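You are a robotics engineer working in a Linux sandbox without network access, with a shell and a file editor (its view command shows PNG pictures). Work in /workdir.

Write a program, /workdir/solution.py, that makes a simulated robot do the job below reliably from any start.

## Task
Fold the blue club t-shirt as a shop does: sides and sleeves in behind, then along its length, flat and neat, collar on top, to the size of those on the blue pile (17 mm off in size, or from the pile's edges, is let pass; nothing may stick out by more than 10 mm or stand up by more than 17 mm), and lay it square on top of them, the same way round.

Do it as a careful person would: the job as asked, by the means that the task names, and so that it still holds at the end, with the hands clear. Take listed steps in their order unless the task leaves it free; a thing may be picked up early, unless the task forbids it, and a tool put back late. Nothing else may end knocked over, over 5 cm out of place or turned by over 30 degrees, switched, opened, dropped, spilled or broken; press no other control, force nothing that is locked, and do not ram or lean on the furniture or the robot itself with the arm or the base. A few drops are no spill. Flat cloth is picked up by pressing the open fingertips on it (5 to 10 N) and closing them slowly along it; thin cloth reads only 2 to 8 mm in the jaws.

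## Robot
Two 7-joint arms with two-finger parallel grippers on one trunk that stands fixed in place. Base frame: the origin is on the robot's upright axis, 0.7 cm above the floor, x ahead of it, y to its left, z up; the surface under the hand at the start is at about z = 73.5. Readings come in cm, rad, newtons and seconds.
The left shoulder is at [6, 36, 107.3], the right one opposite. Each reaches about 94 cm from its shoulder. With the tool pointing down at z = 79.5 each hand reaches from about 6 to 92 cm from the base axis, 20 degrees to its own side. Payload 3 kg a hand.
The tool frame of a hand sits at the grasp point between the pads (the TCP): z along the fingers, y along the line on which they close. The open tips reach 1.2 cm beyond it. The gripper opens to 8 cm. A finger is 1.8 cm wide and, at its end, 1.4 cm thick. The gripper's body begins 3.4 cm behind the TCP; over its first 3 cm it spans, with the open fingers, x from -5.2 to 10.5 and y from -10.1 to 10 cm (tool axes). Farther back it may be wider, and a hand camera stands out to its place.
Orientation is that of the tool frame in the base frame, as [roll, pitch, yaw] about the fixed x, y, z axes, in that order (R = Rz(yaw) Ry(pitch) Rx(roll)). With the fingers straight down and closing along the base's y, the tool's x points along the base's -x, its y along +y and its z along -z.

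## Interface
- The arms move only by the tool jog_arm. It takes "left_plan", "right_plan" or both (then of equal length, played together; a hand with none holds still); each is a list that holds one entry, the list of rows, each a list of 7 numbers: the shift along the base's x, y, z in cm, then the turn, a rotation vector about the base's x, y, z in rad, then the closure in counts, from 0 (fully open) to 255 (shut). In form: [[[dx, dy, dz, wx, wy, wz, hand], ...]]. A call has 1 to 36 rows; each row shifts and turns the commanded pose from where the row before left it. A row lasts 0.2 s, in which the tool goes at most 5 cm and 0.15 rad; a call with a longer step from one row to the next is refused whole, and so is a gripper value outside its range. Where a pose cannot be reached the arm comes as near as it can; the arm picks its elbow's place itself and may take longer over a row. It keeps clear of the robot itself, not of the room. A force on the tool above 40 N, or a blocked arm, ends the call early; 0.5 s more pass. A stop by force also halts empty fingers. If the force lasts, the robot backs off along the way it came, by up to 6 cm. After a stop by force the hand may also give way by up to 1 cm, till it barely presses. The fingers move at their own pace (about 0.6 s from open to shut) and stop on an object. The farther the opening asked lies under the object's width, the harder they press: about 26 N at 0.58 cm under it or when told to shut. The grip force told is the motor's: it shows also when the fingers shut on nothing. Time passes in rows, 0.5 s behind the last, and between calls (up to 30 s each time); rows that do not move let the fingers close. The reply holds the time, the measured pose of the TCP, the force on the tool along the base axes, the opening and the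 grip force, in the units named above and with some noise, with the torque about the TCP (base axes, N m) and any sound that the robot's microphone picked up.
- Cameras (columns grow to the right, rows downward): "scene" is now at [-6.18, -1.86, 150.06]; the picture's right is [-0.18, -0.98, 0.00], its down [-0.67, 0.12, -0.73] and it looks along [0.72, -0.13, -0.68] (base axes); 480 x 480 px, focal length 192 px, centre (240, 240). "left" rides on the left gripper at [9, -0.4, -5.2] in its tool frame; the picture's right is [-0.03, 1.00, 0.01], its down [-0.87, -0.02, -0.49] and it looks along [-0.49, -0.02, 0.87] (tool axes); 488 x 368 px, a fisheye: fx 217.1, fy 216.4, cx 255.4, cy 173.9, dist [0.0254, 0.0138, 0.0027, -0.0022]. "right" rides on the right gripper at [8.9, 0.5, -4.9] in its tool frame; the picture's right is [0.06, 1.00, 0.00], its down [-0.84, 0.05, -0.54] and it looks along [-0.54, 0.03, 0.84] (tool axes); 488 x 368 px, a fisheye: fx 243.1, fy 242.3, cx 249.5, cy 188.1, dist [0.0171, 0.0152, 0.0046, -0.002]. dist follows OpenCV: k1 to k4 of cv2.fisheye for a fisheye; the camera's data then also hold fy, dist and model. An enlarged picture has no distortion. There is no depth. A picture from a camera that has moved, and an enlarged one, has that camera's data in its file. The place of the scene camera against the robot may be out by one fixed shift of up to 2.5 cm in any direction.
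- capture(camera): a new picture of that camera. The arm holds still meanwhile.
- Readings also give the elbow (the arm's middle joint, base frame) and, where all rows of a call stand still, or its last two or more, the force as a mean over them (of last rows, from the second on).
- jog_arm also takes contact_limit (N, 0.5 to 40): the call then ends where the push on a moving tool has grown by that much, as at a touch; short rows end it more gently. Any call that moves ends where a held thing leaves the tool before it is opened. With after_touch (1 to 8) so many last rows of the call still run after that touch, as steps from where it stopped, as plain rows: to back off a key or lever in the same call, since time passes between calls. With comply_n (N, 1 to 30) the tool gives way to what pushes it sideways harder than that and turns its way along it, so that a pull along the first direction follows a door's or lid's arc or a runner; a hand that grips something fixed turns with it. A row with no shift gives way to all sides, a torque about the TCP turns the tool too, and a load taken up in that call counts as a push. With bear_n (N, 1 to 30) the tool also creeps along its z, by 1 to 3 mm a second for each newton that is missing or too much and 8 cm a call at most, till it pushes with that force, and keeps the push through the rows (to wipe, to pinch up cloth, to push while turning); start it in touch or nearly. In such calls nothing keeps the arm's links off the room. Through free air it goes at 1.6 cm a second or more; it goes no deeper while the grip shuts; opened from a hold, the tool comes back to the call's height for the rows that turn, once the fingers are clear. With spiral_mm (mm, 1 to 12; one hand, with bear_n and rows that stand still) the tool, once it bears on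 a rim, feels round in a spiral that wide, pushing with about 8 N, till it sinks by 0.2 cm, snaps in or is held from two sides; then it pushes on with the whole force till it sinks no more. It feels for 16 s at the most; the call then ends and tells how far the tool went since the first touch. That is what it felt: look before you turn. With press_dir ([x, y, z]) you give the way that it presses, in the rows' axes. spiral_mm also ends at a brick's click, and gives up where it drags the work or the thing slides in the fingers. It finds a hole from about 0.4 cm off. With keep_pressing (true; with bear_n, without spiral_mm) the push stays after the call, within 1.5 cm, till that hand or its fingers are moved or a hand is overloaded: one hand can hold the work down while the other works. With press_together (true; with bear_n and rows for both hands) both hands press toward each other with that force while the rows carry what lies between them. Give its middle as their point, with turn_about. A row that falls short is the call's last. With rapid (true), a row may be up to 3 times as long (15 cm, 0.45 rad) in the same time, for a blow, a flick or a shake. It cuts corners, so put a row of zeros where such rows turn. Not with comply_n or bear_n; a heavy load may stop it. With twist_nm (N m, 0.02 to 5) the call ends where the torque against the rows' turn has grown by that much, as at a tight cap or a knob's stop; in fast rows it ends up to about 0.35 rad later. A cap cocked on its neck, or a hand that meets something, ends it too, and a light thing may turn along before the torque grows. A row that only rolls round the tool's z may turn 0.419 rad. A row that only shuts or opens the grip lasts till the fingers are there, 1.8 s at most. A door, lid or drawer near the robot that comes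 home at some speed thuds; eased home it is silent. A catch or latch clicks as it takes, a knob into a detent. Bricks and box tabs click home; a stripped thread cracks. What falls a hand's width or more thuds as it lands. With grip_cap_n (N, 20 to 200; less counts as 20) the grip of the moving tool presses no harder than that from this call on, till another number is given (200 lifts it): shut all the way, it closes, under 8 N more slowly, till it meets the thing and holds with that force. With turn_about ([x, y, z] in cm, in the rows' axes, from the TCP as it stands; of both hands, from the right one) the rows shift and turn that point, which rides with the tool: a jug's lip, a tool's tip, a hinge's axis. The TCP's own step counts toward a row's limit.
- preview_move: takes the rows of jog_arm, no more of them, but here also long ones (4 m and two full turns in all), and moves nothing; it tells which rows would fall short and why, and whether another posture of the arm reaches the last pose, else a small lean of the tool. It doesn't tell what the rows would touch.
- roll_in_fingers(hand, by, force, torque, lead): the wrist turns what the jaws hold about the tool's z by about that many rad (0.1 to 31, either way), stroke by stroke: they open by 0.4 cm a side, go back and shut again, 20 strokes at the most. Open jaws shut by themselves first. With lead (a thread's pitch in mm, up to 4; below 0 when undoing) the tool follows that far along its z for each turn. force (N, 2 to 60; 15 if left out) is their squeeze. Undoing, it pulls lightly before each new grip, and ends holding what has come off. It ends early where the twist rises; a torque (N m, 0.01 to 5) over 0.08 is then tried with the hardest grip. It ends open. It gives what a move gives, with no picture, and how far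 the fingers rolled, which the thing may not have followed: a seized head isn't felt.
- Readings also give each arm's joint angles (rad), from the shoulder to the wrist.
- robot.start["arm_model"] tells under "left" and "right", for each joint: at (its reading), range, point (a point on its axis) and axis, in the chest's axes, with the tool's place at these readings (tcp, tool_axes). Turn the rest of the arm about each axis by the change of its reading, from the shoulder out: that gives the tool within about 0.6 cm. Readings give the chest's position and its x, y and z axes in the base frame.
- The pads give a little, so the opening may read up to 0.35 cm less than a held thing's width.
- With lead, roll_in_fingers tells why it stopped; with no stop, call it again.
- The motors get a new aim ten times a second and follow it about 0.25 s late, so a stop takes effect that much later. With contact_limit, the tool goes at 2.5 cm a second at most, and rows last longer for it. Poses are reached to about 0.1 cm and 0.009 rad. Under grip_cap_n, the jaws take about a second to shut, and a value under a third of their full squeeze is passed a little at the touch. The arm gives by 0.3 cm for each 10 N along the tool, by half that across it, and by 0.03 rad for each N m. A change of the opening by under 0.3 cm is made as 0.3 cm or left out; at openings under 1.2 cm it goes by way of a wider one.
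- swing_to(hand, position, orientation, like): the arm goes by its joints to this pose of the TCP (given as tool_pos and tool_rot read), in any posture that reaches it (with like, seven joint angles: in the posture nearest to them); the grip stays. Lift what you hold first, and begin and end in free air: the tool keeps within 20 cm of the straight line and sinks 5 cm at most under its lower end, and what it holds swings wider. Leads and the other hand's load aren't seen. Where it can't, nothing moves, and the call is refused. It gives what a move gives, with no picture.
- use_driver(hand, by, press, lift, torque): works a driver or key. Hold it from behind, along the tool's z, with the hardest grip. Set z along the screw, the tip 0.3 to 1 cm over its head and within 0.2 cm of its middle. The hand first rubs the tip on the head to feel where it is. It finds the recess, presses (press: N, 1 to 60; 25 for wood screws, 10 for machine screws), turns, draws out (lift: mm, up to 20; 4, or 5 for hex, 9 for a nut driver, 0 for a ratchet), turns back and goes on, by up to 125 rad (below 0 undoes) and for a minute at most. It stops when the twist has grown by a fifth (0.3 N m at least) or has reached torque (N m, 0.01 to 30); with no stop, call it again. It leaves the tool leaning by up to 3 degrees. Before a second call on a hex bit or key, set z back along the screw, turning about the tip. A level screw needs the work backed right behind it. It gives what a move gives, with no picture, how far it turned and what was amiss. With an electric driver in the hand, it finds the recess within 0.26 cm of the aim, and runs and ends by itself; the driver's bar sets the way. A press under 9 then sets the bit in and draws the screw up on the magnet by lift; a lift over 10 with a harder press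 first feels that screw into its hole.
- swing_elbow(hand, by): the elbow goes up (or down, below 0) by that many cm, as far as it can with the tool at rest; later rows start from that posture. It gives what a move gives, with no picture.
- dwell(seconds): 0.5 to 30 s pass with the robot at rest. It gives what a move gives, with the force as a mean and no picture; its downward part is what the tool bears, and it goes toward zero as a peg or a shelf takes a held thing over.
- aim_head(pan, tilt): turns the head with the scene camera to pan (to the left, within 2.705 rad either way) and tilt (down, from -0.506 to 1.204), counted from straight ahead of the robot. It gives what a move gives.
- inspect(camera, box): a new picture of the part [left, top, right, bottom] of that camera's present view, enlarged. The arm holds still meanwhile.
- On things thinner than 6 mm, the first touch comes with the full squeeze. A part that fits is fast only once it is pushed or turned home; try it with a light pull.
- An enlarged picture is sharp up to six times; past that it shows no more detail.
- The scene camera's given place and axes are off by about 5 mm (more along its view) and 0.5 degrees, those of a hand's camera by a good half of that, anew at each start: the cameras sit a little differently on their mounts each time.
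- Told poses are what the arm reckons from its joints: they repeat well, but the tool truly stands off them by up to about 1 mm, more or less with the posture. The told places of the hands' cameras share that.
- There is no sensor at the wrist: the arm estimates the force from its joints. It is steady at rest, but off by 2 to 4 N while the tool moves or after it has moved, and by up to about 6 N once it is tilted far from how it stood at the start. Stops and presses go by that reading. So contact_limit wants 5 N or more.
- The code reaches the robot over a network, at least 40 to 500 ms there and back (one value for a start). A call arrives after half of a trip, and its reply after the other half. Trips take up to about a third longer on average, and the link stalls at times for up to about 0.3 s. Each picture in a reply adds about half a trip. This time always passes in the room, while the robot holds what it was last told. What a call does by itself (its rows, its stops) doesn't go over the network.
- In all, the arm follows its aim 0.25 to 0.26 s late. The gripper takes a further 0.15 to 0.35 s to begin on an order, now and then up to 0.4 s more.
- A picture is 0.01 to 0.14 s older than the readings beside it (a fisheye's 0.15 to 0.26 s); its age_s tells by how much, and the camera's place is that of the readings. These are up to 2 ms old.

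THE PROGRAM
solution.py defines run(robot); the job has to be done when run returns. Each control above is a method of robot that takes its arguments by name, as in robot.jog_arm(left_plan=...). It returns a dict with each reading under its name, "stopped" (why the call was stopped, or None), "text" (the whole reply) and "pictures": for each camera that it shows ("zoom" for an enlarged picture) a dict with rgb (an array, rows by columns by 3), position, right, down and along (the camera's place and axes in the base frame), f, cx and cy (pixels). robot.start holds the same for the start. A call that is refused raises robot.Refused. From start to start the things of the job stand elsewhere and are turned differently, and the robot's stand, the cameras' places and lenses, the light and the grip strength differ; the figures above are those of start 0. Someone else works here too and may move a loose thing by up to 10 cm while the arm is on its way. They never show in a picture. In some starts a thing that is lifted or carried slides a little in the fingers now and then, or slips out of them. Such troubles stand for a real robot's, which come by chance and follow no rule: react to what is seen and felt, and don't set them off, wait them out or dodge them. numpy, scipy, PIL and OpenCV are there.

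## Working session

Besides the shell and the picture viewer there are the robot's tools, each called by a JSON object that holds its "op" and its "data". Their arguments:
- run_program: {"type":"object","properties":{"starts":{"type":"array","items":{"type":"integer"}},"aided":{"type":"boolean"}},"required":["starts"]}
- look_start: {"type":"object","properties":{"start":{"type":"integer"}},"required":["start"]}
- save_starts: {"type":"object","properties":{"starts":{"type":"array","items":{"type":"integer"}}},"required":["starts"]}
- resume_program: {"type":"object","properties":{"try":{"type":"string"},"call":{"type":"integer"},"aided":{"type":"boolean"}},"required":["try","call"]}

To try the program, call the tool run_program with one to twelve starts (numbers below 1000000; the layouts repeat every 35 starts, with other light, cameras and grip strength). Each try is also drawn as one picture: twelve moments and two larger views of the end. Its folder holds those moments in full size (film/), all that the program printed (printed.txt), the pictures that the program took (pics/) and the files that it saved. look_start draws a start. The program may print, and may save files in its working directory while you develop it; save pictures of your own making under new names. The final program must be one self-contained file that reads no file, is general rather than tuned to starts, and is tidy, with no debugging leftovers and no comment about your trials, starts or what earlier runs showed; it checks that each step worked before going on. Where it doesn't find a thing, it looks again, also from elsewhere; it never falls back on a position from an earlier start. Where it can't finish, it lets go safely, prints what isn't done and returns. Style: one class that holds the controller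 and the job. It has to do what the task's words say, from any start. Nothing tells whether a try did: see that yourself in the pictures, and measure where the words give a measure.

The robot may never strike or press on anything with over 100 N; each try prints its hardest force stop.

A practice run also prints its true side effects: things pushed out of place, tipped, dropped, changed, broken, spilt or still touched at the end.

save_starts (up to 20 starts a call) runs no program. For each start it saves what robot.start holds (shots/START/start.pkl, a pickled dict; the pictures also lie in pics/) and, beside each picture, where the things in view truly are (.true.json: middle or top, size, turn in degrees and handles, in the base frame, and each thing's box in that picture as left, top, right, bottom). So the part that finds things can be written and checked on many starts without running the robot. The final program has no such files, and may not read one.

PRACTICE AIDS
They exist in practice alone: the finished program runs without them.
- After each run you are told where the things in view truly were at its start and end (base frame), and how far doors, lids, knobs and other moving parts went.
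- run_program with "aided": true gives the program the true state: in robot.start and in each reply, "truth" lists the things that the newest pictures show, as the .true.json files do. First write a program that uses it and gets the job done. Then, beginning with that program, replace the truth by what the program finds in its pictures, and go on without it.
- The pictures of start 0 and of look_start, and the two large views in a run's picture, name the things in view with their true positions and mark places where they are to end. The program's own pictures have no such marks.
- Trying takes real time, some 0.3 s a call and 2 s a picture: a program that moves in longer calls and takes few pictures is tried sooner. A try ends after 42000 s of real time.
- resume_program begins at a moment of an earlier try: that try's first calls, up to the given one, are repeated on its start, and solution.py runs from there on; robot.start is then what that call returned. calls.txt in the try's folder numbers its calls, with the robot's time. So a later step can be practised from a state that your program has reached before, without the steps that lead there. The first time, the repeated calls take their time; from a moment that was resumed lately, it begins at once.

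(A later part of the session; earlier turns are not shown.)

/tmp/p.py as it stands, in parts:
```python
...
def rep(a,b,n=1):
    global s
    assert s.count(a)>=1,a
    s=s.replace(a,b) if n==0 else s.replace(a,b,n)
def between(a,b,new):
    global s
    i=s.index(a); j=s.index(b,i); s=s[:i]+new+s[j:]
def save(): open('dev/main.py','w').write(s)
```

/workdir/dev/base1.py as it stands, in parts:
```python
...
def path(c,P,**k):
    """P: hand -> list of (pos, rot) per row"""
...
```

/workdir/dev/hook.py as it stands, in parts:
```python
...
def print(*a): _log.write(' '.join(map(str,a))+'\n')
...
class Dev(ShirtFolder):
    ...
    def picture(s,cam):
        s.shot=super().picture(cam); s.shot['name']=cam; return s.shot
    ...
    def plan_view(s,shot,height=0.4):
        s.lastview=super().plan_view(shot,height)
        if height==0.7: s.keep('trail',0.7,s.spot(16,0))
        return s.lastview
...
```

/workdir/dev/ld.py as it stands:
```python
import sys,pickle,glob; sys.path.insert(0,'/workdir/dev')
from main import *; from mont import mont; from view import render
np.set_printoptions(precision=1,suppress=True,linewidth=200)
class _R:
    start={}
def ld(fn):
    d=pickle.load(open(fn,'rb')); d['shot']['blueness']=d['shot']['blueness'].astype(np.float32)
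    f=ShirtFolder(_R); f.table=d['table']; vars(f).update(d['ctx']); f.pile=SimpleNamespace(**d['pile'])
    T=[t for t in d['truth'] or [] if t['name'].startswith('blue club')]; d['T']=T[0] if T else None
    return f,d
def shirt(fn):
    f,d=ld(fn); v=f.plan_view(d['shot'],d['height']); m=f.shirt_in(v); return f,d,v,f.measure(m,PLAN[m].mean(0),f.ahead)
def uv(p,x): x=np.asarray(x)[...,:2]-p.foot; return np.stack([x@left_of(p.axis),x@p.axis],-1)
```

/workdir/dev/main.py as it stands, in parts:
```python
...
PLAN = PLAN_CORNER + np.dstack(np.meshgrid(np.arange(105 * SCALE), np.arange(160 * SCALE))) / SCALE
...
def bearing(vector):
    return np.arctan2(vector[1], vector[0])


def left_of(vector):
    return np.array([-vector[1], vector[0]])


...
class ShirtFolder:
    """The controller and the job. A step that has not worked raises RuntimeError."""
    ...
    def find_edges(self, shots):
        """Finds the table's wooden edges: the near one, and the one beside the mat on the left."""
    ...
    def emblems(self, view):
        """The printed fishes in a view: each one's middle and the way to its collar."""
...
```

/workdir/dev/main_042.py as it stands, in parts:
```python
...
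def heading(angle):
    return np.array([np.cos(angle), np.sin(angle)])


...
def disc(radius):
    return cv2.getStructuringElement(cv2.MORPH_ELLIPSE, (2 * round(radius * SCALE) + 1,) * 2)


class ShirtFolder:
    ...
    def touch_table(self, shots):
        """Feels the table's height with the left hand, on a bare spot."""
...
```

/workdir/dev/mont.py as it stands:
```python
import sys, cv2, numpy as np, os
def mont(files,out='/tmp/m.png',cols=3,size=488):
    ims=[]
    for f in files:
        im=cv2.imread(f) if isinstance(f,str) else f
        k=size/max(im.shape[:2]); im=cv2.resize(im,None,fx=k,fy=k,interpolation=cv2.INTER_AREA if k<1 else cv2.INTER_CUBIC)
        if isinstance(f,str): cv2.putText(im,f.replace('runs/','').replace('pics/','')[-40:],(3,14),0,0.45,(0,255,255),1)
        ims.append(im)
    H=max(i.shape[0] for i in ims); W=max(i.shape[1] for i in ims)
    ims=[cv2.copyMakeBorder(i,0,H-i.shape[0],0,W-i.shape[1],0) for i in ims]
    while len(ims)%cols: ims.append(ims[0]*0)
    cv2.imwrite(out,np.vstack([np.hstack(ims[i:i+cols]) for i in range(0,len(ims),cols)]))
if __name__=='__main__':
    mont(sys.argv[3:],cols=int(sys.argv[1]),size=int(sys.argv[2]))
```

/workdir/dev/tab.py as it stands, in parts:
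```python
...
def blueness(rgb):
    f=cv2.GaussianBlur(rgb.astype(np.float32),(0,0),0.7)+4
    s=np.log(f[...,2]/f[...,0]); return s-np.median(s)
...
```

```bash
cd /workdir && python3 dev/view.py 3 520 runs/042_start40/v{06,07,08,18,19,20}_shirt.pkl; for s in 37 42 45 46 47 52 57 67; do echo "== $s"; grep -E "^slide|^fold_|^lay_by_sh|look|^carry" runs/042_start$s/log.txt | awk '/lay_by_sh/{f=1} f' | cut -c1-110 | tail -14; done
```

```text
== 37
lay_by_shoulders n50 t103 real485
    look 61 c[71.5  0.3] a13.0 L43.3 W31.6 area 1376 flat/sl 1 0.692 0.627 off -0.8 open 0.92 top 3.2
slide n61 t133 real665 11.780190526821855
    look 70 c[69.5 13. ] a8.3 L42.3 W32.1 area 1392 flat/sl 1 0.694 0.789 off 11.3 open 0.95 top 2.7
slide n70 t154 real723
    look 79 c[71.5  1.2] a8.6 L42.4 W32.2 area 1453 flat/sl 1 0.800 0.793 off -0.6 open 0.97 top 1.9
fold_side n79 t169 real778 right
    look 93 c[70.4  4.4] a7.7 L42.7 W23.4 area 1077 flat/sl 0 0.707 0.569 off 2.7 open 0.73 top 2.7
fold_side n93 t199 real921 left
    look 106 c[70.6  1.8] a7.9 L43.1 W17.4 area 764 flat/sl 0 0.496 0.497 off 0.0 open 0.52 top 2.7
fold_length n106 t230 real1033
    look 108 c[70.7  1.8] a8.0 L43.2 W17.6 area 765 flat/sl 0 0.495 0.495 off 0.1 open 0.52 top 2.7
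carry_to_pile n119 t253 real1188
    look 123 c[71.3  1.6] a7.5 L22.2 W18.3 area 390 flat/sl 0 0.642 0.640 off -1.1 open 0.28 top 4.2
== 42
== 45
slide n195 t399 real1787
    look 204 c[61.4 -3.6] a1.5 L41.5 W31.9 area 1385 flat/sl 1 0.812 0.676 off -3.0 open 0.93 top 1.8
slide n204 t414 real1840 12
    look 213 c[58.7 10.3] a18.4 L41.5 W30.5 area 1303 flat/sl 0 0.657 0.807 off 13.9 open 0.89 top 2.4
slide n213 t433 real1892
    look 222 c[61.6 -3.4] a1.7 L41.4 W32.0 area 1409 flat/sl 1 0.814 0.780 off -2.8 open 0.95 top 1.5
fold_side n222 t448 real1931 right
    look 235 c[61.  -0.4] a3.5 L41.4 W25.8 area 1122 flat/sl 0 0.743 0.596 off 0.5 open 0.76 top 2.9
fold_side n235 t474 real2034 left
    look 248 c[61.  -3.5] a4.2 L42.1 W18.4 area 769 flat/sl 0 0.506 0.513 off -2.3 open 0.52 top 3.2
fold_length n248 t502 real2109
    look 250 c[61.  -3.6] a4.5 L42.3 W18.4 area 772 flat/sl 0 0.505 0.512 off -2.4 open 0.52 top 3.2
carry_to_pile n261 t529 real2224
    look 265 c[72.4 -2.6] a2.7 L21.5 W18.8 area 383 flat/sl 0 0.676 0.679 off -5.7 open 0.27 top 4.2
== 46
== 47
== 52
lay_by_shoulders n48 t106 real512
    look 59 c[60.  16.7] a12.1 L43.3 W31.3 area 1407 flat/sl 1 0.795 0.653 off -0.8 open 0.93 top 2.4
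slide n59 t137 real683 12
    look 68 c[57.4 28.3] a12.1 L42.3 W31.7 area 1437 flat/sl 1 0.822 0.792 off 11.1 open 0.96 top 2.1
slide n68 t158 real735
    look 77 c[59.9 16.8] a11.5 L42.3 W31.8 area 1447 flat/sl 1 0.828 0.782 off -0.8 open 0.96 top 2.2
fold_side n77 t173 real784 right
    look 90 c[58.8 20.4] a12.4 L42.8 W24.1 area 1079 flat/sl 0 0.729 0.557 off 3.1 open 0.73 top 3.9
fold_side n90 t202 real911 left
    look 103 c[59.3 18. ] a14.2 L43.1 W17.5 area 764 flat/sl 0 0.495 0.502 off 0.9 open 0.52 top 3.5
fold_length n103 t230 real1021
    look 105 c[59.2 17.9] a14.0 L43.1 W17.6 area 765 flat/sl 0 0.493 0.501 off 0.8 open 0.52 top 3.5
carry_to_pile n116 t252 real1141
    look 120 c[66.3 20.1] a15.6 L21.5 W18.5 area 378 flat/sl 0 0.673 0.688 off 2.3 open 0.27 top 4.2
== 57
== 67
```

View /tmp/m.png

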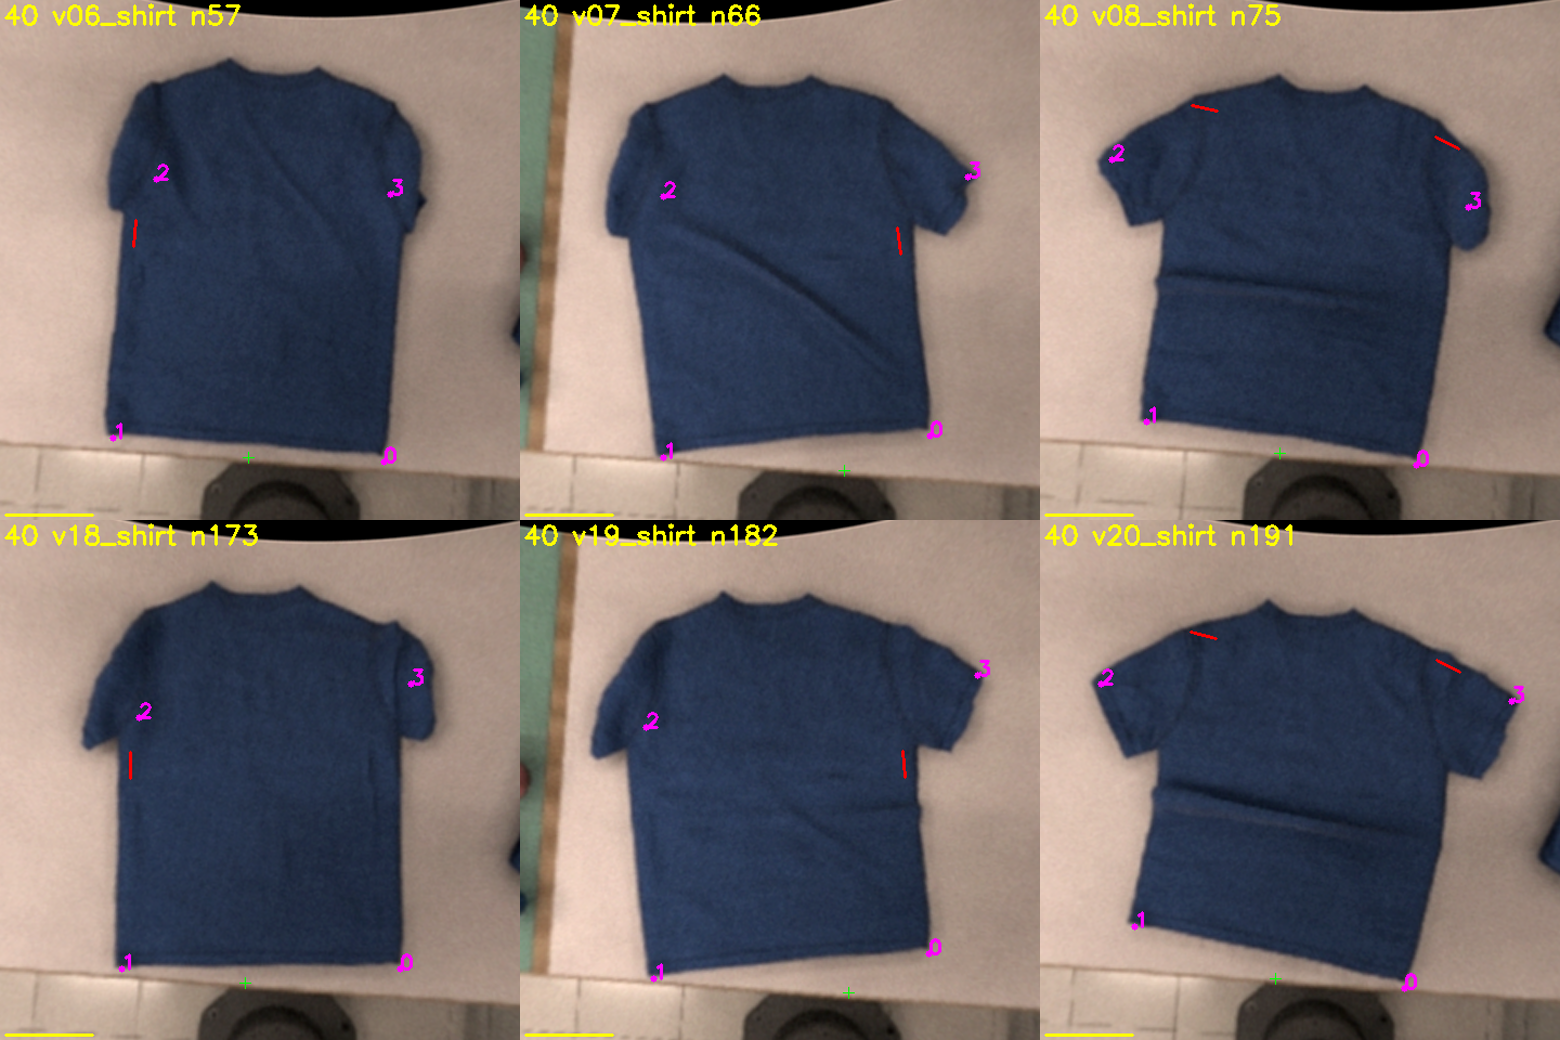

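```bash
cd /workdir && cat runs/042_start61/log.txt; ls runs/042_start61/pics; python3 dev/mont.py 3 520 $(ls runs/042_start61/pics/*.png | head -9 | tail -6)
```

```text
survey n0 t0 real0
Not done: the table's edges were not found.
end n13 t6 real9
000_left.json
000_left.png
000_right.json
000_right.png
000_scene.json
000_scene.png
003_right.json
003_right.png
004_left.json
004_left.png
005_scene.json
005_scene.png
007_right.json
007_right.png
008_left.json
008_left.png
009_scene.json
009_scene.png
011_right.json
011_right.png
012_left.json
012_left.png
013_scene.json
013_scene.png
```

View /tmp/m.png

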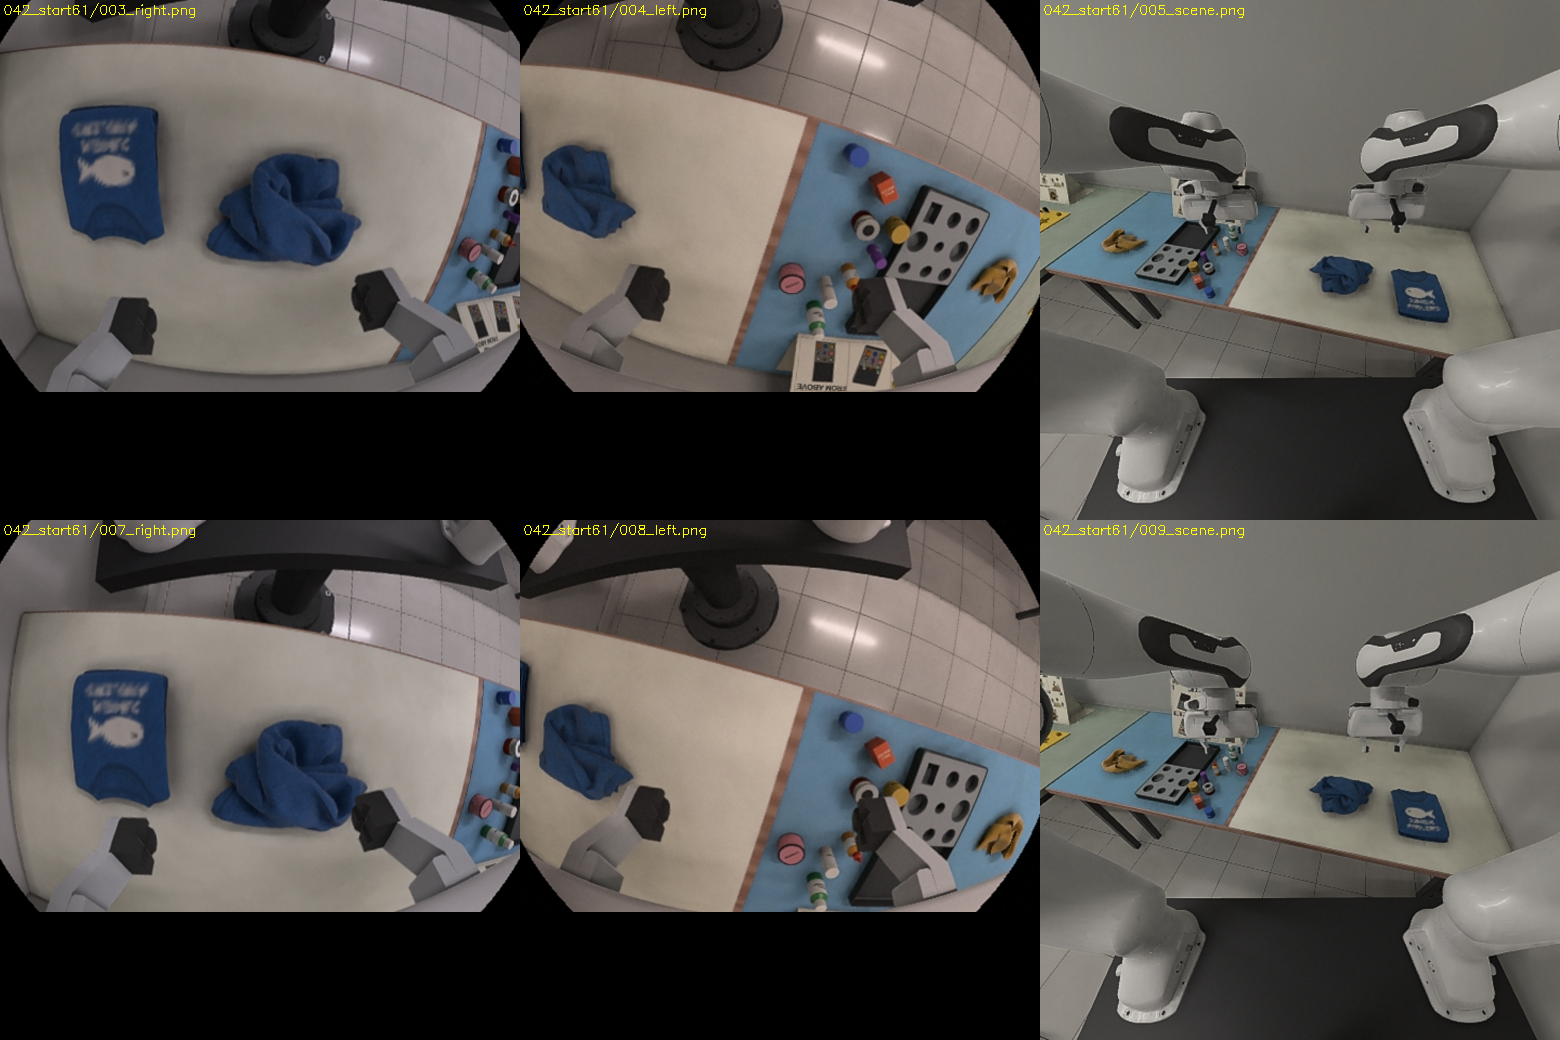

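```bash
cd /workdir && cat runs/042_start61/pics/003_right.json; echo; head -20 runs/042_start61/calls.txt | cut -c1-250; cat dev/t1.py | head -40; cat dev/tab.py | head -30; ls shots | head -80 | tr '\n' ' '
```

```text
{"position": [40.05, -22.89, 113.26], "right": [0.0857, 0.9935, 0.0749], "down": [0.9563, -0.1031, 0.2736], "along": [0.2796, 0.0481, -0.9589], "f": 238.9, "cx": 243.5, "cy": 178.9, "fy": 238.2, "dist": [0.0091, 0.0162, 0.0072, -0.0016], "model": "fisheye", "age_s": 0.197}
1 1.2 s aim_head
2 3.0 s jog_arm
3 3.1 s capture
4 3.1 s capture
5 3.2 s capture
6 4.4 s jog_arm
7 4.5 s capture
8 4.6 s capture
9 4.7 s capture
10 6.4 s jog_arm
11 6.5 s capture
12 6.5 s capture
13 6.6 s capture
import sys,pickle; sys.path.insert(0,'/workdir/dev')
from main import *; from geo import truth
class R:
    class Refused(Exception): pass
    def __init__(s,k): s.start=pickle.load(open(f'/workdir/shots/{k}/start.pkl','rb'))
    def capture(s,camera): return {'pictures':{camera:s.start['pictures'][camera]},'text':''}
for k in range(35):
    r=R(k); f=ShirtFolder(r); T,pl=truth(k); f.table=T['blue club t-shirt']['own_corners'][0][2]-.1
    if k==0: print(f.now('left'),f.now('right'),{a:type(b) for a,b in r.start['pictures']['left'].items()})
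    shots=[f.picture(c) for c in ('right','left','scene')]
    ok=f.find_edges(shots); s='%d %s yaw %.0f near %.1f mat %.1f'%(k,ok,np.degrees(bearing(f.ahead)),f.near,f.mat)
    for sh in (shots[0],shots[2]):
        p=f.folded_shirt(sh,3.9,np.array([60,-35]))
        if p is not None:
            wall=f.mat-100; n=left_of(f.ahead); th=bearing(p.axis)
            s+=' | th %.0f L%.1f W%.1f wall: fold %.0f hang %.0f dev %.0f'%(np.degrees(th),p.length,p.width,p.foot@n-wall,f.place(p,0,24)@n-wall,np.degrees(f.easy_yaw('right',p.foot)-th+np.pi/2)); break
    print(s)
import sys,pickle; sys.path.insert(0,'/workdir/dev')
from geo import *; from mont import mont
K=3; X0,Y0=0,-90
G=np.stack(np.meshgrid(X0+np.arange(135*K)/K,Y0+np.arange(190*K)/K),-1)
def plan(cam,im,z):
    uv=project(cam,np.dstack([G,np.full(G.shape[:2],z)])).astype(np.float32)
    return cv2.remap(im,uv[...,0],uv[...,1],cv2.INTER_LINEAR)
def blueness(rgb):
    f=cv2.GaussianBlur(rgb.astype(np.float32),(0,0),0.7)+4
    s=np.log(f[...,2]/f[...,0]); return s-np.median(s)
def line(P,angles):
    best=(0,0,0)
    for a in angles:
        d=P@[np.cos(a),np.sin(a)]; b=np.arange(-20,120,.5); h=np.convolve(np.histogram(d,b)[0],np.ones(4),'same'); i=h.argmax()
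        if h[i]>best[0]: best=(h[i],a,b[i])
    return best
ims=[]
for s in range(35):
    st=pickle.load(open(f'shots/{s}/start.pkl','rb')); cam=st['pictures']['scene']; T,pl=truth(s); sh=T['blue club t-shirt']; zt=sh['own_corners'][0][2]-.1
    B=plan(cam,blueness(cam['rgb']),zt); P=G[B<-0.3]; c=np.array(sh['centre'][:2])
    n,a,d=line(P[(P[:,0]<c[0]+5)&(np.abs(P[:,1]-c[1])<50)],np.radians(np.arange(-25,25,.5)))
    e=np.array([np.cos(a),np.sin(a)]); nn=np.array([-e[1],e[0]])
    Q=P[(P@e>d+3)&(P@e<d+65)&(P@nn>c@nn)]; n2,_,m=line(Q,[a+np.pi/2])
    pc=np.array(max(pl,key=lambda p:p['top_z'])['centre'][:2]) if pl else np.zeros(2)
    print(s,'yaw %.0f near %.0f (x at y=10: %.0f) n%d mat %.0f n%d | pile a %.0f b %.0f (mat-b %.0f) xy %s | heap a %.0f b %.0f'%(np.degrees(a),d,(d-10*e[1])/e[0],n,m,n2,pc@e-d,pc@nn,m-pc@nn,pc.round(),c@e-d,c@nn))
    im=plan(cam,cam['rgb'],zt)[...,::-1].copy(); px=lambda p:tuple(((p-[X0,Y0])*K).astype(int))
    C=[e*d+nn*m,e*(d+70)+nn*m,e*(d+70)+nn*(m-100),e*d+nn*(m-100)]
    for i in range(4): cv2.line(im,px(C[i]),px(C[i-1]),(0,0,255),1)
    ims.append(np.ascontiguousarray(im.transpose(1,0,2)[::-1,::-1]))
mont([ims[i] for i in (0,2,3,5,8,11,12,18,25,29,30,32)],cols=4,size=400)
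0 1 10 11 12 13 14 15 16 17 18 19 2 20 21 22 23 24 25 26 27 28 29 3 30 31 32 33 34 4 5 6 7 8 9 
```

```bash
cd /workdir && cat > dev/sv.py <<'E'
import sys,json,os; sys.path.insert(0,'/workdir/dev')
from ld import *
def load(fn):
    c=json.load(open(fn[:-4]+'.json')); c={k:np.array(v) if isinstance(v,list) else v for k,v in c.items()}; c['rgb']=cv2.imread(fn)[...,::-1].copy(); return c
def prep(f,s):
    f.call=lambda *a,**k:{'pictures':{'x':s}}; return f.picture('x')
class R: start={}
def surveys():
    seen={}
    for r in sorted(glob.glob('/workdir/runs/*')):
        if os.path.exists(r+'/pics/003_right.png') and os.path.exists(r+'/pics/005_scene.png') and os.path.exists(r+'/pics/004_left.png'): seen[int(r.split('start')[1])]=r
    for k,r in sorted(seen.items()):
        f=ShirtFolder(R); yield k,f,[prep(f,load(r+'/pics/'+n+'.png')) for n in('003_right','004_left','005_scene')]
E
cat > /tmp/e1.py <<'E'
import sys; sys.path.insert(0,'/workdir/dev')
from sv import *
np.set_printoptions(precision=2)
ims=[]
for k,f,shots in surveys():
    ok=f.find_edges(shots); out=[]
    for shot in shots:
        v=f.plan_view(shot,0); al,ac=PLAN@f.ahead-f.near,PLAN@left_of(f.ahead)
        own=(np.abs(PLAN[...,1]-shot['position'][1])<20)&v.seen
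        prof=[np.median(v.blueness[own&(np.abs(al-a)<0.15)]) if (own&(np.abs(al-a)<0.15)).any() else 0 for a in np.arange(-4,2,.2)]
        out.append('%.2f/%.2f/%.2f'%(prof[0],min(prof),prof[-1]))
    print(k,ok,'yaw %.1f near %.1f'%(np.degrees(bearing(f.ahead)),f.near),f.mat,*out)
    ims.append(shots[2]['rgb'][100:400,:,::-1].copy())
mont(ims,cols=5,size=320)
E
python3 /tmp/e1.py
```

```text
0 True yaw -2.0 near 41.2 39.5 -0.01/-0.32/-0.01 -0.01/-0.30/-0.00 -0.05/-0.60/-0.47
2 True yaw 12.0 near 46.5 16.0 -0.02/-0.52/-0.01 -0.00/-0.41/-0.00 -0.06/-0.62/-0.14
3 True yaw 0.8 near 25.3 40.5 0.00/-0.04/-0.01 -0.02/-0.24/-0.00 -0.05/-0.33/-0.05
5 True yaw -4.0 near 47.8 45.0 -0.03/-0.35/-0.00 -0.02/-0.38/0.01 -0.03/-0.45/-0.02
6 True yaw -6.5 near 33.3 46.5 0.01/-0.31/-0.02 0.01/-0.35/-0.01 -0.05/-0.81/-0.06
7 True yaw -13.8 near 35.7 45.5 0.03/-0.24/-0.01 -0.01/-0.30/-0.01 -0.04/-0.48/-0.03
10 True yaw 12.2 near 36.8 16.0 -0.03/-0.27/-0.01 0.02/-0.16/-0.00 -0.08/-0.48/-0.48
15 True yaw -0.2 near 33.3 41.5 0.00/-0.27/-0.01 0.00/-0.40/-0.01 -0.05/-0.66/-0.05
17 True yaw 13.8 near 32.9 47.0 -0.02/-0.23/-0.01 0.04/-0.11/-0.01 -0.04/-0.40/-0.17
18 True yaw -7.5 near 30.4 39.5 0.03/-0.21/-0.00 -0.01/-0.26/-0.00 -0.07/-0.45/-0.12
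19 True yaw -7.8 near 24.2 37.5 0.01/-0.07/-0.01 0.05/-0.10/-0.01 -0.05/-0.35/-0.08
23 True yaw -5.2 near 27.8 40.5 0.02/-0.25/-0.00 0.04/-0.16/-0.01 -0.06/-0.49/-0.12
31 True yaw -13.5 near 43.0 43.0 -0.00/-0.29/-0.02 0.01/-0.49/-0.01 -0.04/-0.63/-0.63
37 True yaw 11.5 near 46.8 16.5 -0.04/-0.50/-0.01 -0.01/-0.31/0.01 -0.07/-0.78/-0.02
38 True yaw 2.5 near 24.8 39.0 -0.01/-0.15/-0.00 0.03/-0.17/-0.01 -0.03/-0.49/-0.07
40 True yaw -4.5 near 47.0 46.0 -0.03/-0.26/-0.01 -0.02/-0.33/0.01 -0.03/-0.30/-0.30
42 True yaw -13.8 near 35.8 45.5 0.01/-0.23/-0.01 -0.00/-0.36/-0.01 -0.02/-0.51/-0.03
45 True yaw 12.2 near 36.4 15.5 -0.01/-0.41/-0.01 0.03/-0.37/0.00 -0.05/-0.92/-0.04
46 True yaw 4.5 near 30.1 20.0 -0.01/-0.33/-0.00 0.04/-0.26/-0.00 -0.09/-0.77/-0.11
47 True yaw 3.7 near 25.7 35.0 0.02/-0.18/-0.00 0.02/-0.18/-0.01 -0.05/-0.51/-0.04
52 True yaw 12.8 near 32.6 47.5 -0.00/-0.26/0.01 0.04/-0.18/-0.01 -0.05/-0.34/-0.34
57 True yaw 11.5 near 30.2 48.0 -0.00/-0.25/-0.00 0.01/-0.09/-0.01 -0.05/-0.39/-0.39
58 True yaw -7.8 near 27.4 42.0 -0.02/-0.11/0.01 0.01/-0.21/-0.00 -0.06/-0.43/-0.09
61 False yaw 0.0 near 75.8 None -0.02/-0.02/-0.02 -0.03/-0.04/0.01 -0.06/-0.07/-0.07
62 True yaw 10.8 near 34.5 36.5 -0.00/-0.30/-0.00 0.04/-0.26/-0.01 -0.05/-0.69/-0.03
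67 True yaw 2.5 near 24.0 47.0 -0.00/-0.20/-0.00 -0.04/-0.12/-0.00 -0.06/-0.43/-0.40
69 True yaw 13.2 near 44.4 24.0 -0.01/-0.32/-0.00 -0.01/-0.20/-0.00 -0.04/-0.38/-0.04
```

View /tmp/m.png

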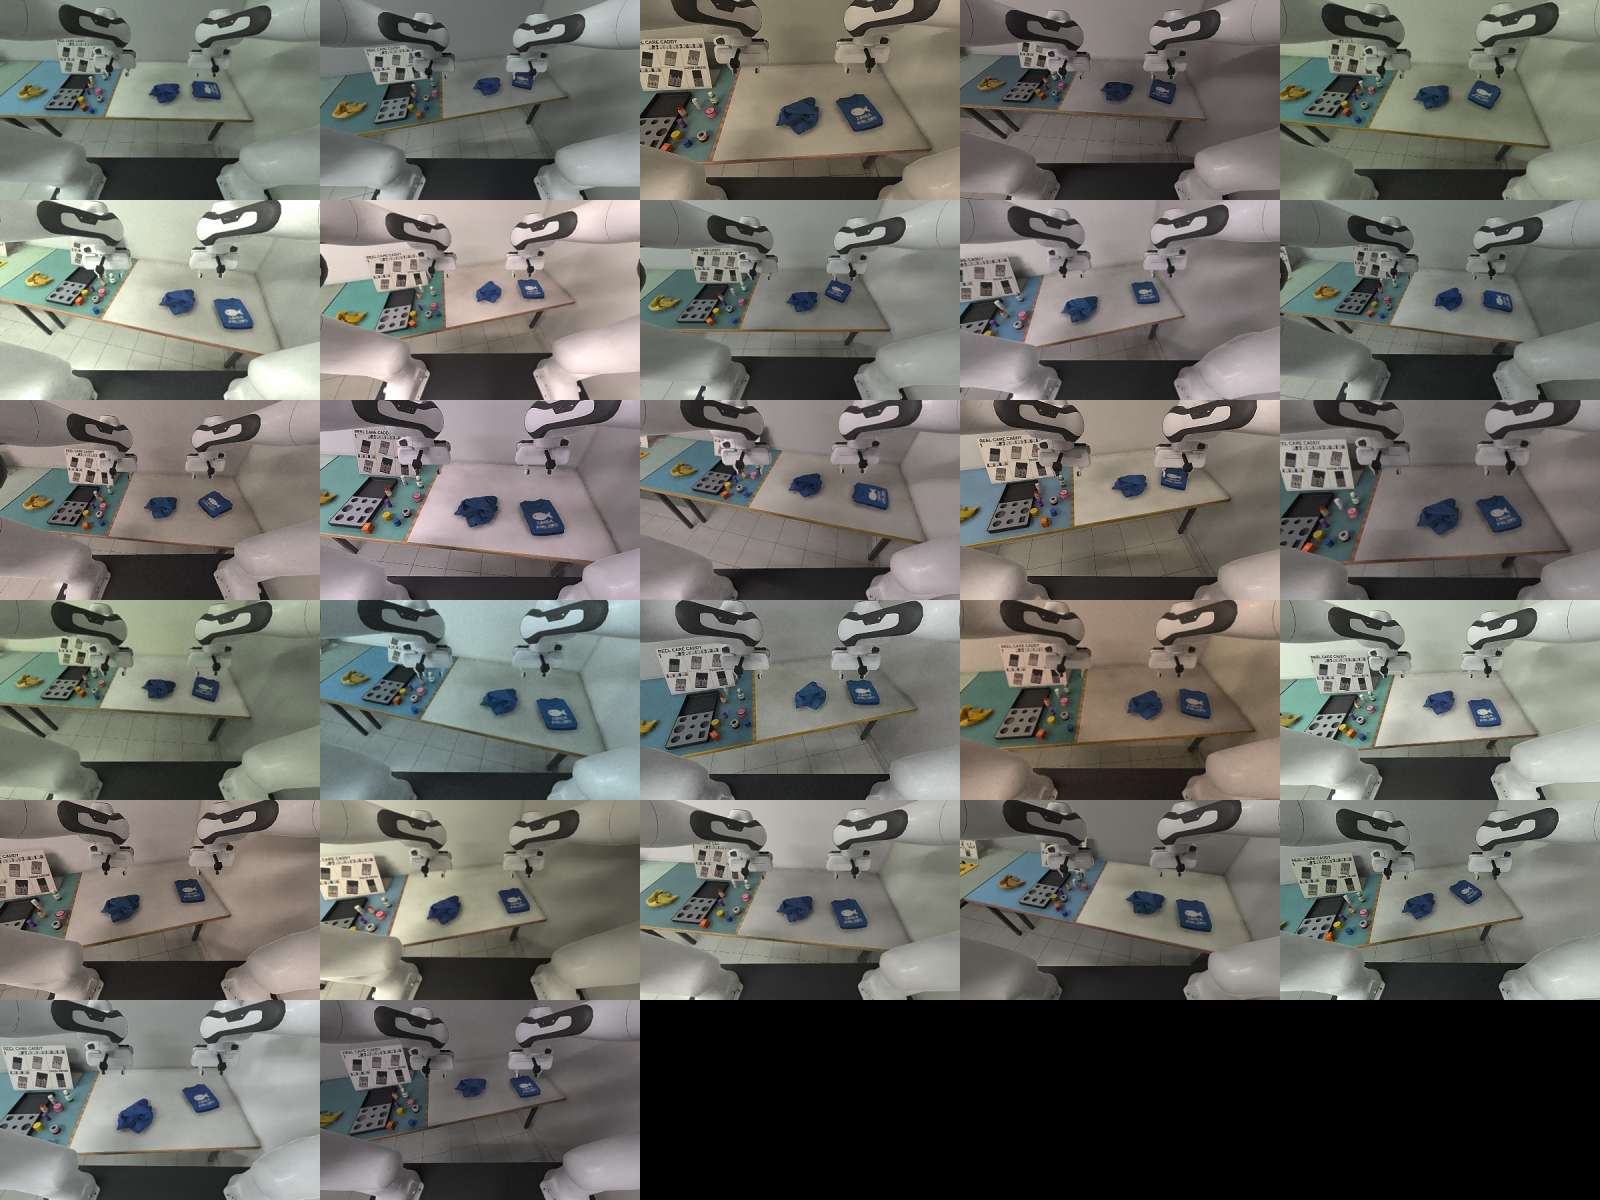

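```bash
cd /workdir && cat > /tmp/pa.py <<'E'
exec(open('dev/p.py').read())
between('''        blueness = np.full(PLAN.shape[:2], np.nan)
''','''    def touch_table(self''','''        wood, seen = np.zeros(PLAN.shape[:2]), np.zeros(PLAN.shape[:2], bool)
        for shot in shots:
            view = self.plan_view(shot, 0)
            new = view.seen & ~seen & (np.abs(PLAN[..., 1] - shot["position"][1]) < shot["position"][2] - self.table)
            browner = cv2.morphologyEx(np.minimum(view.blueness, 0), cv2.MORPH_BLACKHAT, disc(2.4))
            wood[new], seen = np.clip((browner[new] - 0.04) / 0.14, 0, 1), seen | new
        found, best = (wood > 0) & (np.abs(PLAN[..., 1]) < 50), 0
        for angle in np.radians(np.arange(-25, 25, 0.25)):
            counts = np.histogram(PLAN[found] @ heading(angle), 250, (15, 65), weights=wood[found])[0]
            line = -ndimage.gaussian_laplace(counts, 2)
            if line.max() > best:
                best, self.ahead, self.near = line.max(), heading(angle), 15.5 + 0.2 * line.argmax()
        self.dbg = best
        if best < 5:
            return False
        along, across = PLAN @ self.ahead - self.near, PLAN @ left_of(self.ahead)
        top = (along > 2) & (along < 18) & seen
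        wood, across = wood[top], across[top]
        self.dbg2 = [wood[np.abs(across - b) < 0.5].mean() for b in np.arange(0, 55, 0.5)]
        for border in np.arange(0, 62, 0.5):
            strip = np.abs(across - border) < 0.5
            if strip.any() and wood[strip].mean() > 0.5:
                self.mat = border - 0.5
                return True
        return False

''')
save()
E
cat dev/p.py; python3 /tmp/pa.py; cat > /tmp/e1.py <<'E'
import sys; sys.path.insert(0,'/workdir/dev')
from sv import *
import main_042 as O
np.set_printoptions(precision=2)
for k,f,shots in surveys():
    ok=f.find_edges(shots); g=O.ShirtFolder(R); g.find_edges(shots); i=int(f.mat*2)
    print(k,ok,'yaw %.1f near %.1f mat %.1f'%(np.degrees(bearing(f.ahead)),f.near,f.mat),'d %.1f %.1f %.1f'%(np.degrees(bearing(f.ahead)-bearing(g.ahead)),f.near-g.near,f.mat-(g.mat or 0)),'best %.1f'%f.dbg,'before %.2f peak %.2f'%(max(f.dbg2[:i-2]),max(f.dbg2[i:i+6])))
E
python3 /tmp/e1.py
```

```text
import re
s=open('dev/main.py').read()
def rep(a,b,n=1):
    global s
    assert s.count(a)>=1,a
    s=s.replace(a,b) if n==0 else s.replace(a,b,n)
def between(a,b,new):
    global s
    i=s.index(a); j=s.index(b,i); s=s[:i]+new+s[j:]
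def save(): open('dev/main.py','w').write(s)
0 True yaw -2.0 near 41.1 mat 39.5 d 0.0 -0.1 0.0 best 37.6 before 0.00 peak 1.00
2 True yaw 12.5 near 46.5 mat 15.5 d 0.5 -0.0 -0.5 best 37.8 before 0.00 peak 1.00
3 True yaw 3.3 near 23.9 mat 38.5 d 2.5 -1.4 -2.0 best 23.0 before 0.00 peak 1.00
5 True yaw -4.0 near 47.7 mat 44.5 d 0.0 -0.1 -0.5 best 42.3 before 0.00 peak 1.00
6 True yaw -6.2 near 33.3 mat 46.0 d 0.3 0.0 -0.5 best 44.8 before 0.00 peak 1.00
7 True yaw -13.5 near 35.7 mat 45.0 d 0.3 0.0 -0.5 best 53.4 before 0.00 peak 1.00
10 True yaw 12.5 near 36.7 mat 15.5 d 0.3 -0.1 -0.5 best 43.3 before 0.00 peak 1.00
15 True yaw 0.2 near 33.1 mat 40.5 d 0.5 -0.2 -1.0 best 43.5 before 0.00 peak 1.00
17 True yaw 13.5 near 33.1 mat 47.0 d -0.3 0.2 0.0 best 32.0 before 0.00 peak 1.00
18 True yaw -7.3 near 30.5 mat 39.0 d 0.2 0.1 -0.5 best 41.1 before 0.00 peak 1.00
19 True yaw -6.2 near 23.3 mat 36.5 d 1.5 -0.9 -1.0 best 15.7 before 0.00 peak 1.00
23 True yaw -5.5 near 27.7 mat 40.5 d -0.3 -0.1 0.0 best 31.9 before 0.00 peak 1.00
31 True yaw -13.8 near 42.9 mat 43.0 d -0.3 -0.1 0.0 best 50.1 before 0.00 peak 1.00
37 True yaw 11.8 near 46.7 mat 16.0 d 0.2 -0.1 -0.5 best 36.6 before 0.00 peak 1.00
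38 True yaw 3.0 near 24.1 mat 38.5 d 0.5 -0.7 -0.5 best 32.6 before 0.00 peak 1.00
40 True yaw -4.2 near 46.9 mat 45.5 d 0.3 -0.1 -0.5 best 50.2 before 0.00 peak 1.00
42 True yaw -13.5 near 35.7 mat 45.5 d 0.3 -0.1 0.0 best 46.4 before 0.00 peak 1.00
45 True yaw 12.0 near 36.5 mat 15.5 d -0.3 0.1 0.0 best 45.6 before 0.00 peak 1.00
46 True yaw 4.5 near 30.3 mat 20.0 d 0.0 0.2 0.0 best 42.0 before 0.00 peak 1.00
47 True yaw 4.5 near 24.7 mat 34.5 d 0.8 -1.0 -0.5 best 24.8 before 0.00 peak 1.00
52 True yaw 12.8 near 32.9 mat 47.0 d 0.0 0.3 -0.5 best 43.1 before 0.00 peak 1.00
57 True yaw 11.5 near 30.5 mat 47.5 d 0.0 0.3 -0.5 best 37.9 before 0.00 peak 1.00
58 True yaw -6.8 near 26.9 mat 41.0 d 1.0 -0.5 -1.0 best 23.9 before 0.00 peak 1.00
61 True yaw -13.2 near 33.5 mat 36.5 d -13.2 -42.3 36.5 best 23.7 before 0.00 peak 1.00
62 True yaw 10.8 near 34.7 mat 36.0 d 0.0 0.2 -0.5 best 50.2 before 0.00 peak 1.00
67 True yaw 2.5 near 24.3 mat 46.5 d 0.0 0.3 -0.5 best 34.7 before 0.00 peak 1.00
69 True yaw 13.2 near 44.5 mat 24.0 d 0.0 0.1 0.0 best 40.2 before 0.00 peak 1.00
```

```bash
cd /workdir && python3 - <<'E'
exec(open('dev/p.py').read())
rep("        self.dbg = best\n","")
rep("        self.dbg2 = [wood[np.abs(across - b) < 0.5].mean() for b in np.arange(0, 55, 0.5)]\n","")
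rep("if best < 5:","if best < 10:")
rep("self.mat = border - 0.5","self.mat = border")
save()
E
cat > /tmp/e2.py <<'E'
import sys; sys.path.insert(0,'/workdir/dev')
from sv import *
for k,f,shots in surveys():
    f.find_edges(shots); v=f.plan_view(shots[0],4); al,ac=PLAN@f.ahead-f.near,PLAN@left_of(f.ahead)
    tab=v.seen&(al>6)&(al<40)&(ac<f.mat-8)&(ac>f.mat-85)&~ndimage.binary_dilation(v.cloth,iterations=10)
    t=np.median(v.blueness[tab]); c=v.blueness[ndimage.binary_erosion(v.cloth,iterations=8)]
    if len(c): print(k,'table %.2f (%.2f..%.2f) cloth %.2f white %.2f emblems %d'%(t,*np.percentile(v.blueness[tab]-t,[1,99]),np.median(c)-t,np.percentile(c,1)-t,len(f.emblems(v))))
E
python3 /tmp/e2.py
```

```text
0 table -0.00 (-0.02..0.07) cloth 0.83 white -0.01 emblems 1
2 table 0.00 (-0.02..0.09) cloth 0.75 white 0.00 emblems 1
3 table -0.00 (-0.01..0.02) cloth 0.80 white -0.01 emblems 1
5 table 0.01 (-0.02..0.06) cloth 0.65 white -0.01 emblems 1
6 table -0.01 (-0.02..0.05) cloth 0.86 white 0.02 emblems 1
7 table -0.00 (-0.02..0.07) cloth 0.90 white 0.00 emblems 1
10 table -0.01 (-0.03..0.10) cloth 0.96 white 0.24 emblems 0
15 table -0.00 (-0.02..0.02) cloth 0.88 white -0.02 emblems 1
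17 table -0.01 (-0.02..0.08) cloth 0.96 white -0.00 emblems 1
18 table -0.00 (-0.01..0.02) cloth 1.04 white -0.04 emblems 1
19 table -0.00 (-0.02..0.02) cloth 0.95 white 0.01 emblems 1
23 table 0.00 (-0.02..0.02) cloth 0.85 white 0.00 emblems 1
31 table -0.01 (-0.02..0.10) cloth 0.87 white 0.02 emblems 1
37 table -0.00 (-0.02..0.07) cloth 0.79 white 0.62 emblems 0
38 table 0.00 (-0.01..0.02) cloth 0.92 white 0.00 emblems 1
40 table 0.00 (-0.04..0.04) cloth 0.75 white -0.05 emblems 1
42 table -0.00 (-0.02..0.07) cloth 0.94 white -0.01 emblems 1
45 table -0.01 (-0.03..0.09) cloth 0.83 white 0.22 emblems 0
46 table -0.00 (-0.02..0.08) cloth 0.84 white 0.02 emblems 1
47 table 0.00 (-0.02..0.01) cloth 0.84 white 0.00 emblems 1
52 table 0.01 (-0.02..0.06) cloth 0.77 white -0.01 emblems 1
57 table -0.00 (-0.01..0.03) cloth 0.85 white -0.02 emblems 1
58 table 0.01 (-0.02..0.01) cloth 0.78 white -0.03 emblems 1
61 table -0.01 (-0.02..0.10) cloth 0.96 white 0.01 emblems 1
62 table -0.00 (-0.02..0.04) cloth 0.71 white 0.00 emblems 1
67 table -0.00 (-0.08..0.02) cloth 0.89 white -0.02 emblems 1
69 table -0.00 (-0.01..0.09) cloth 0.88 white 0.23 emblems 0
```

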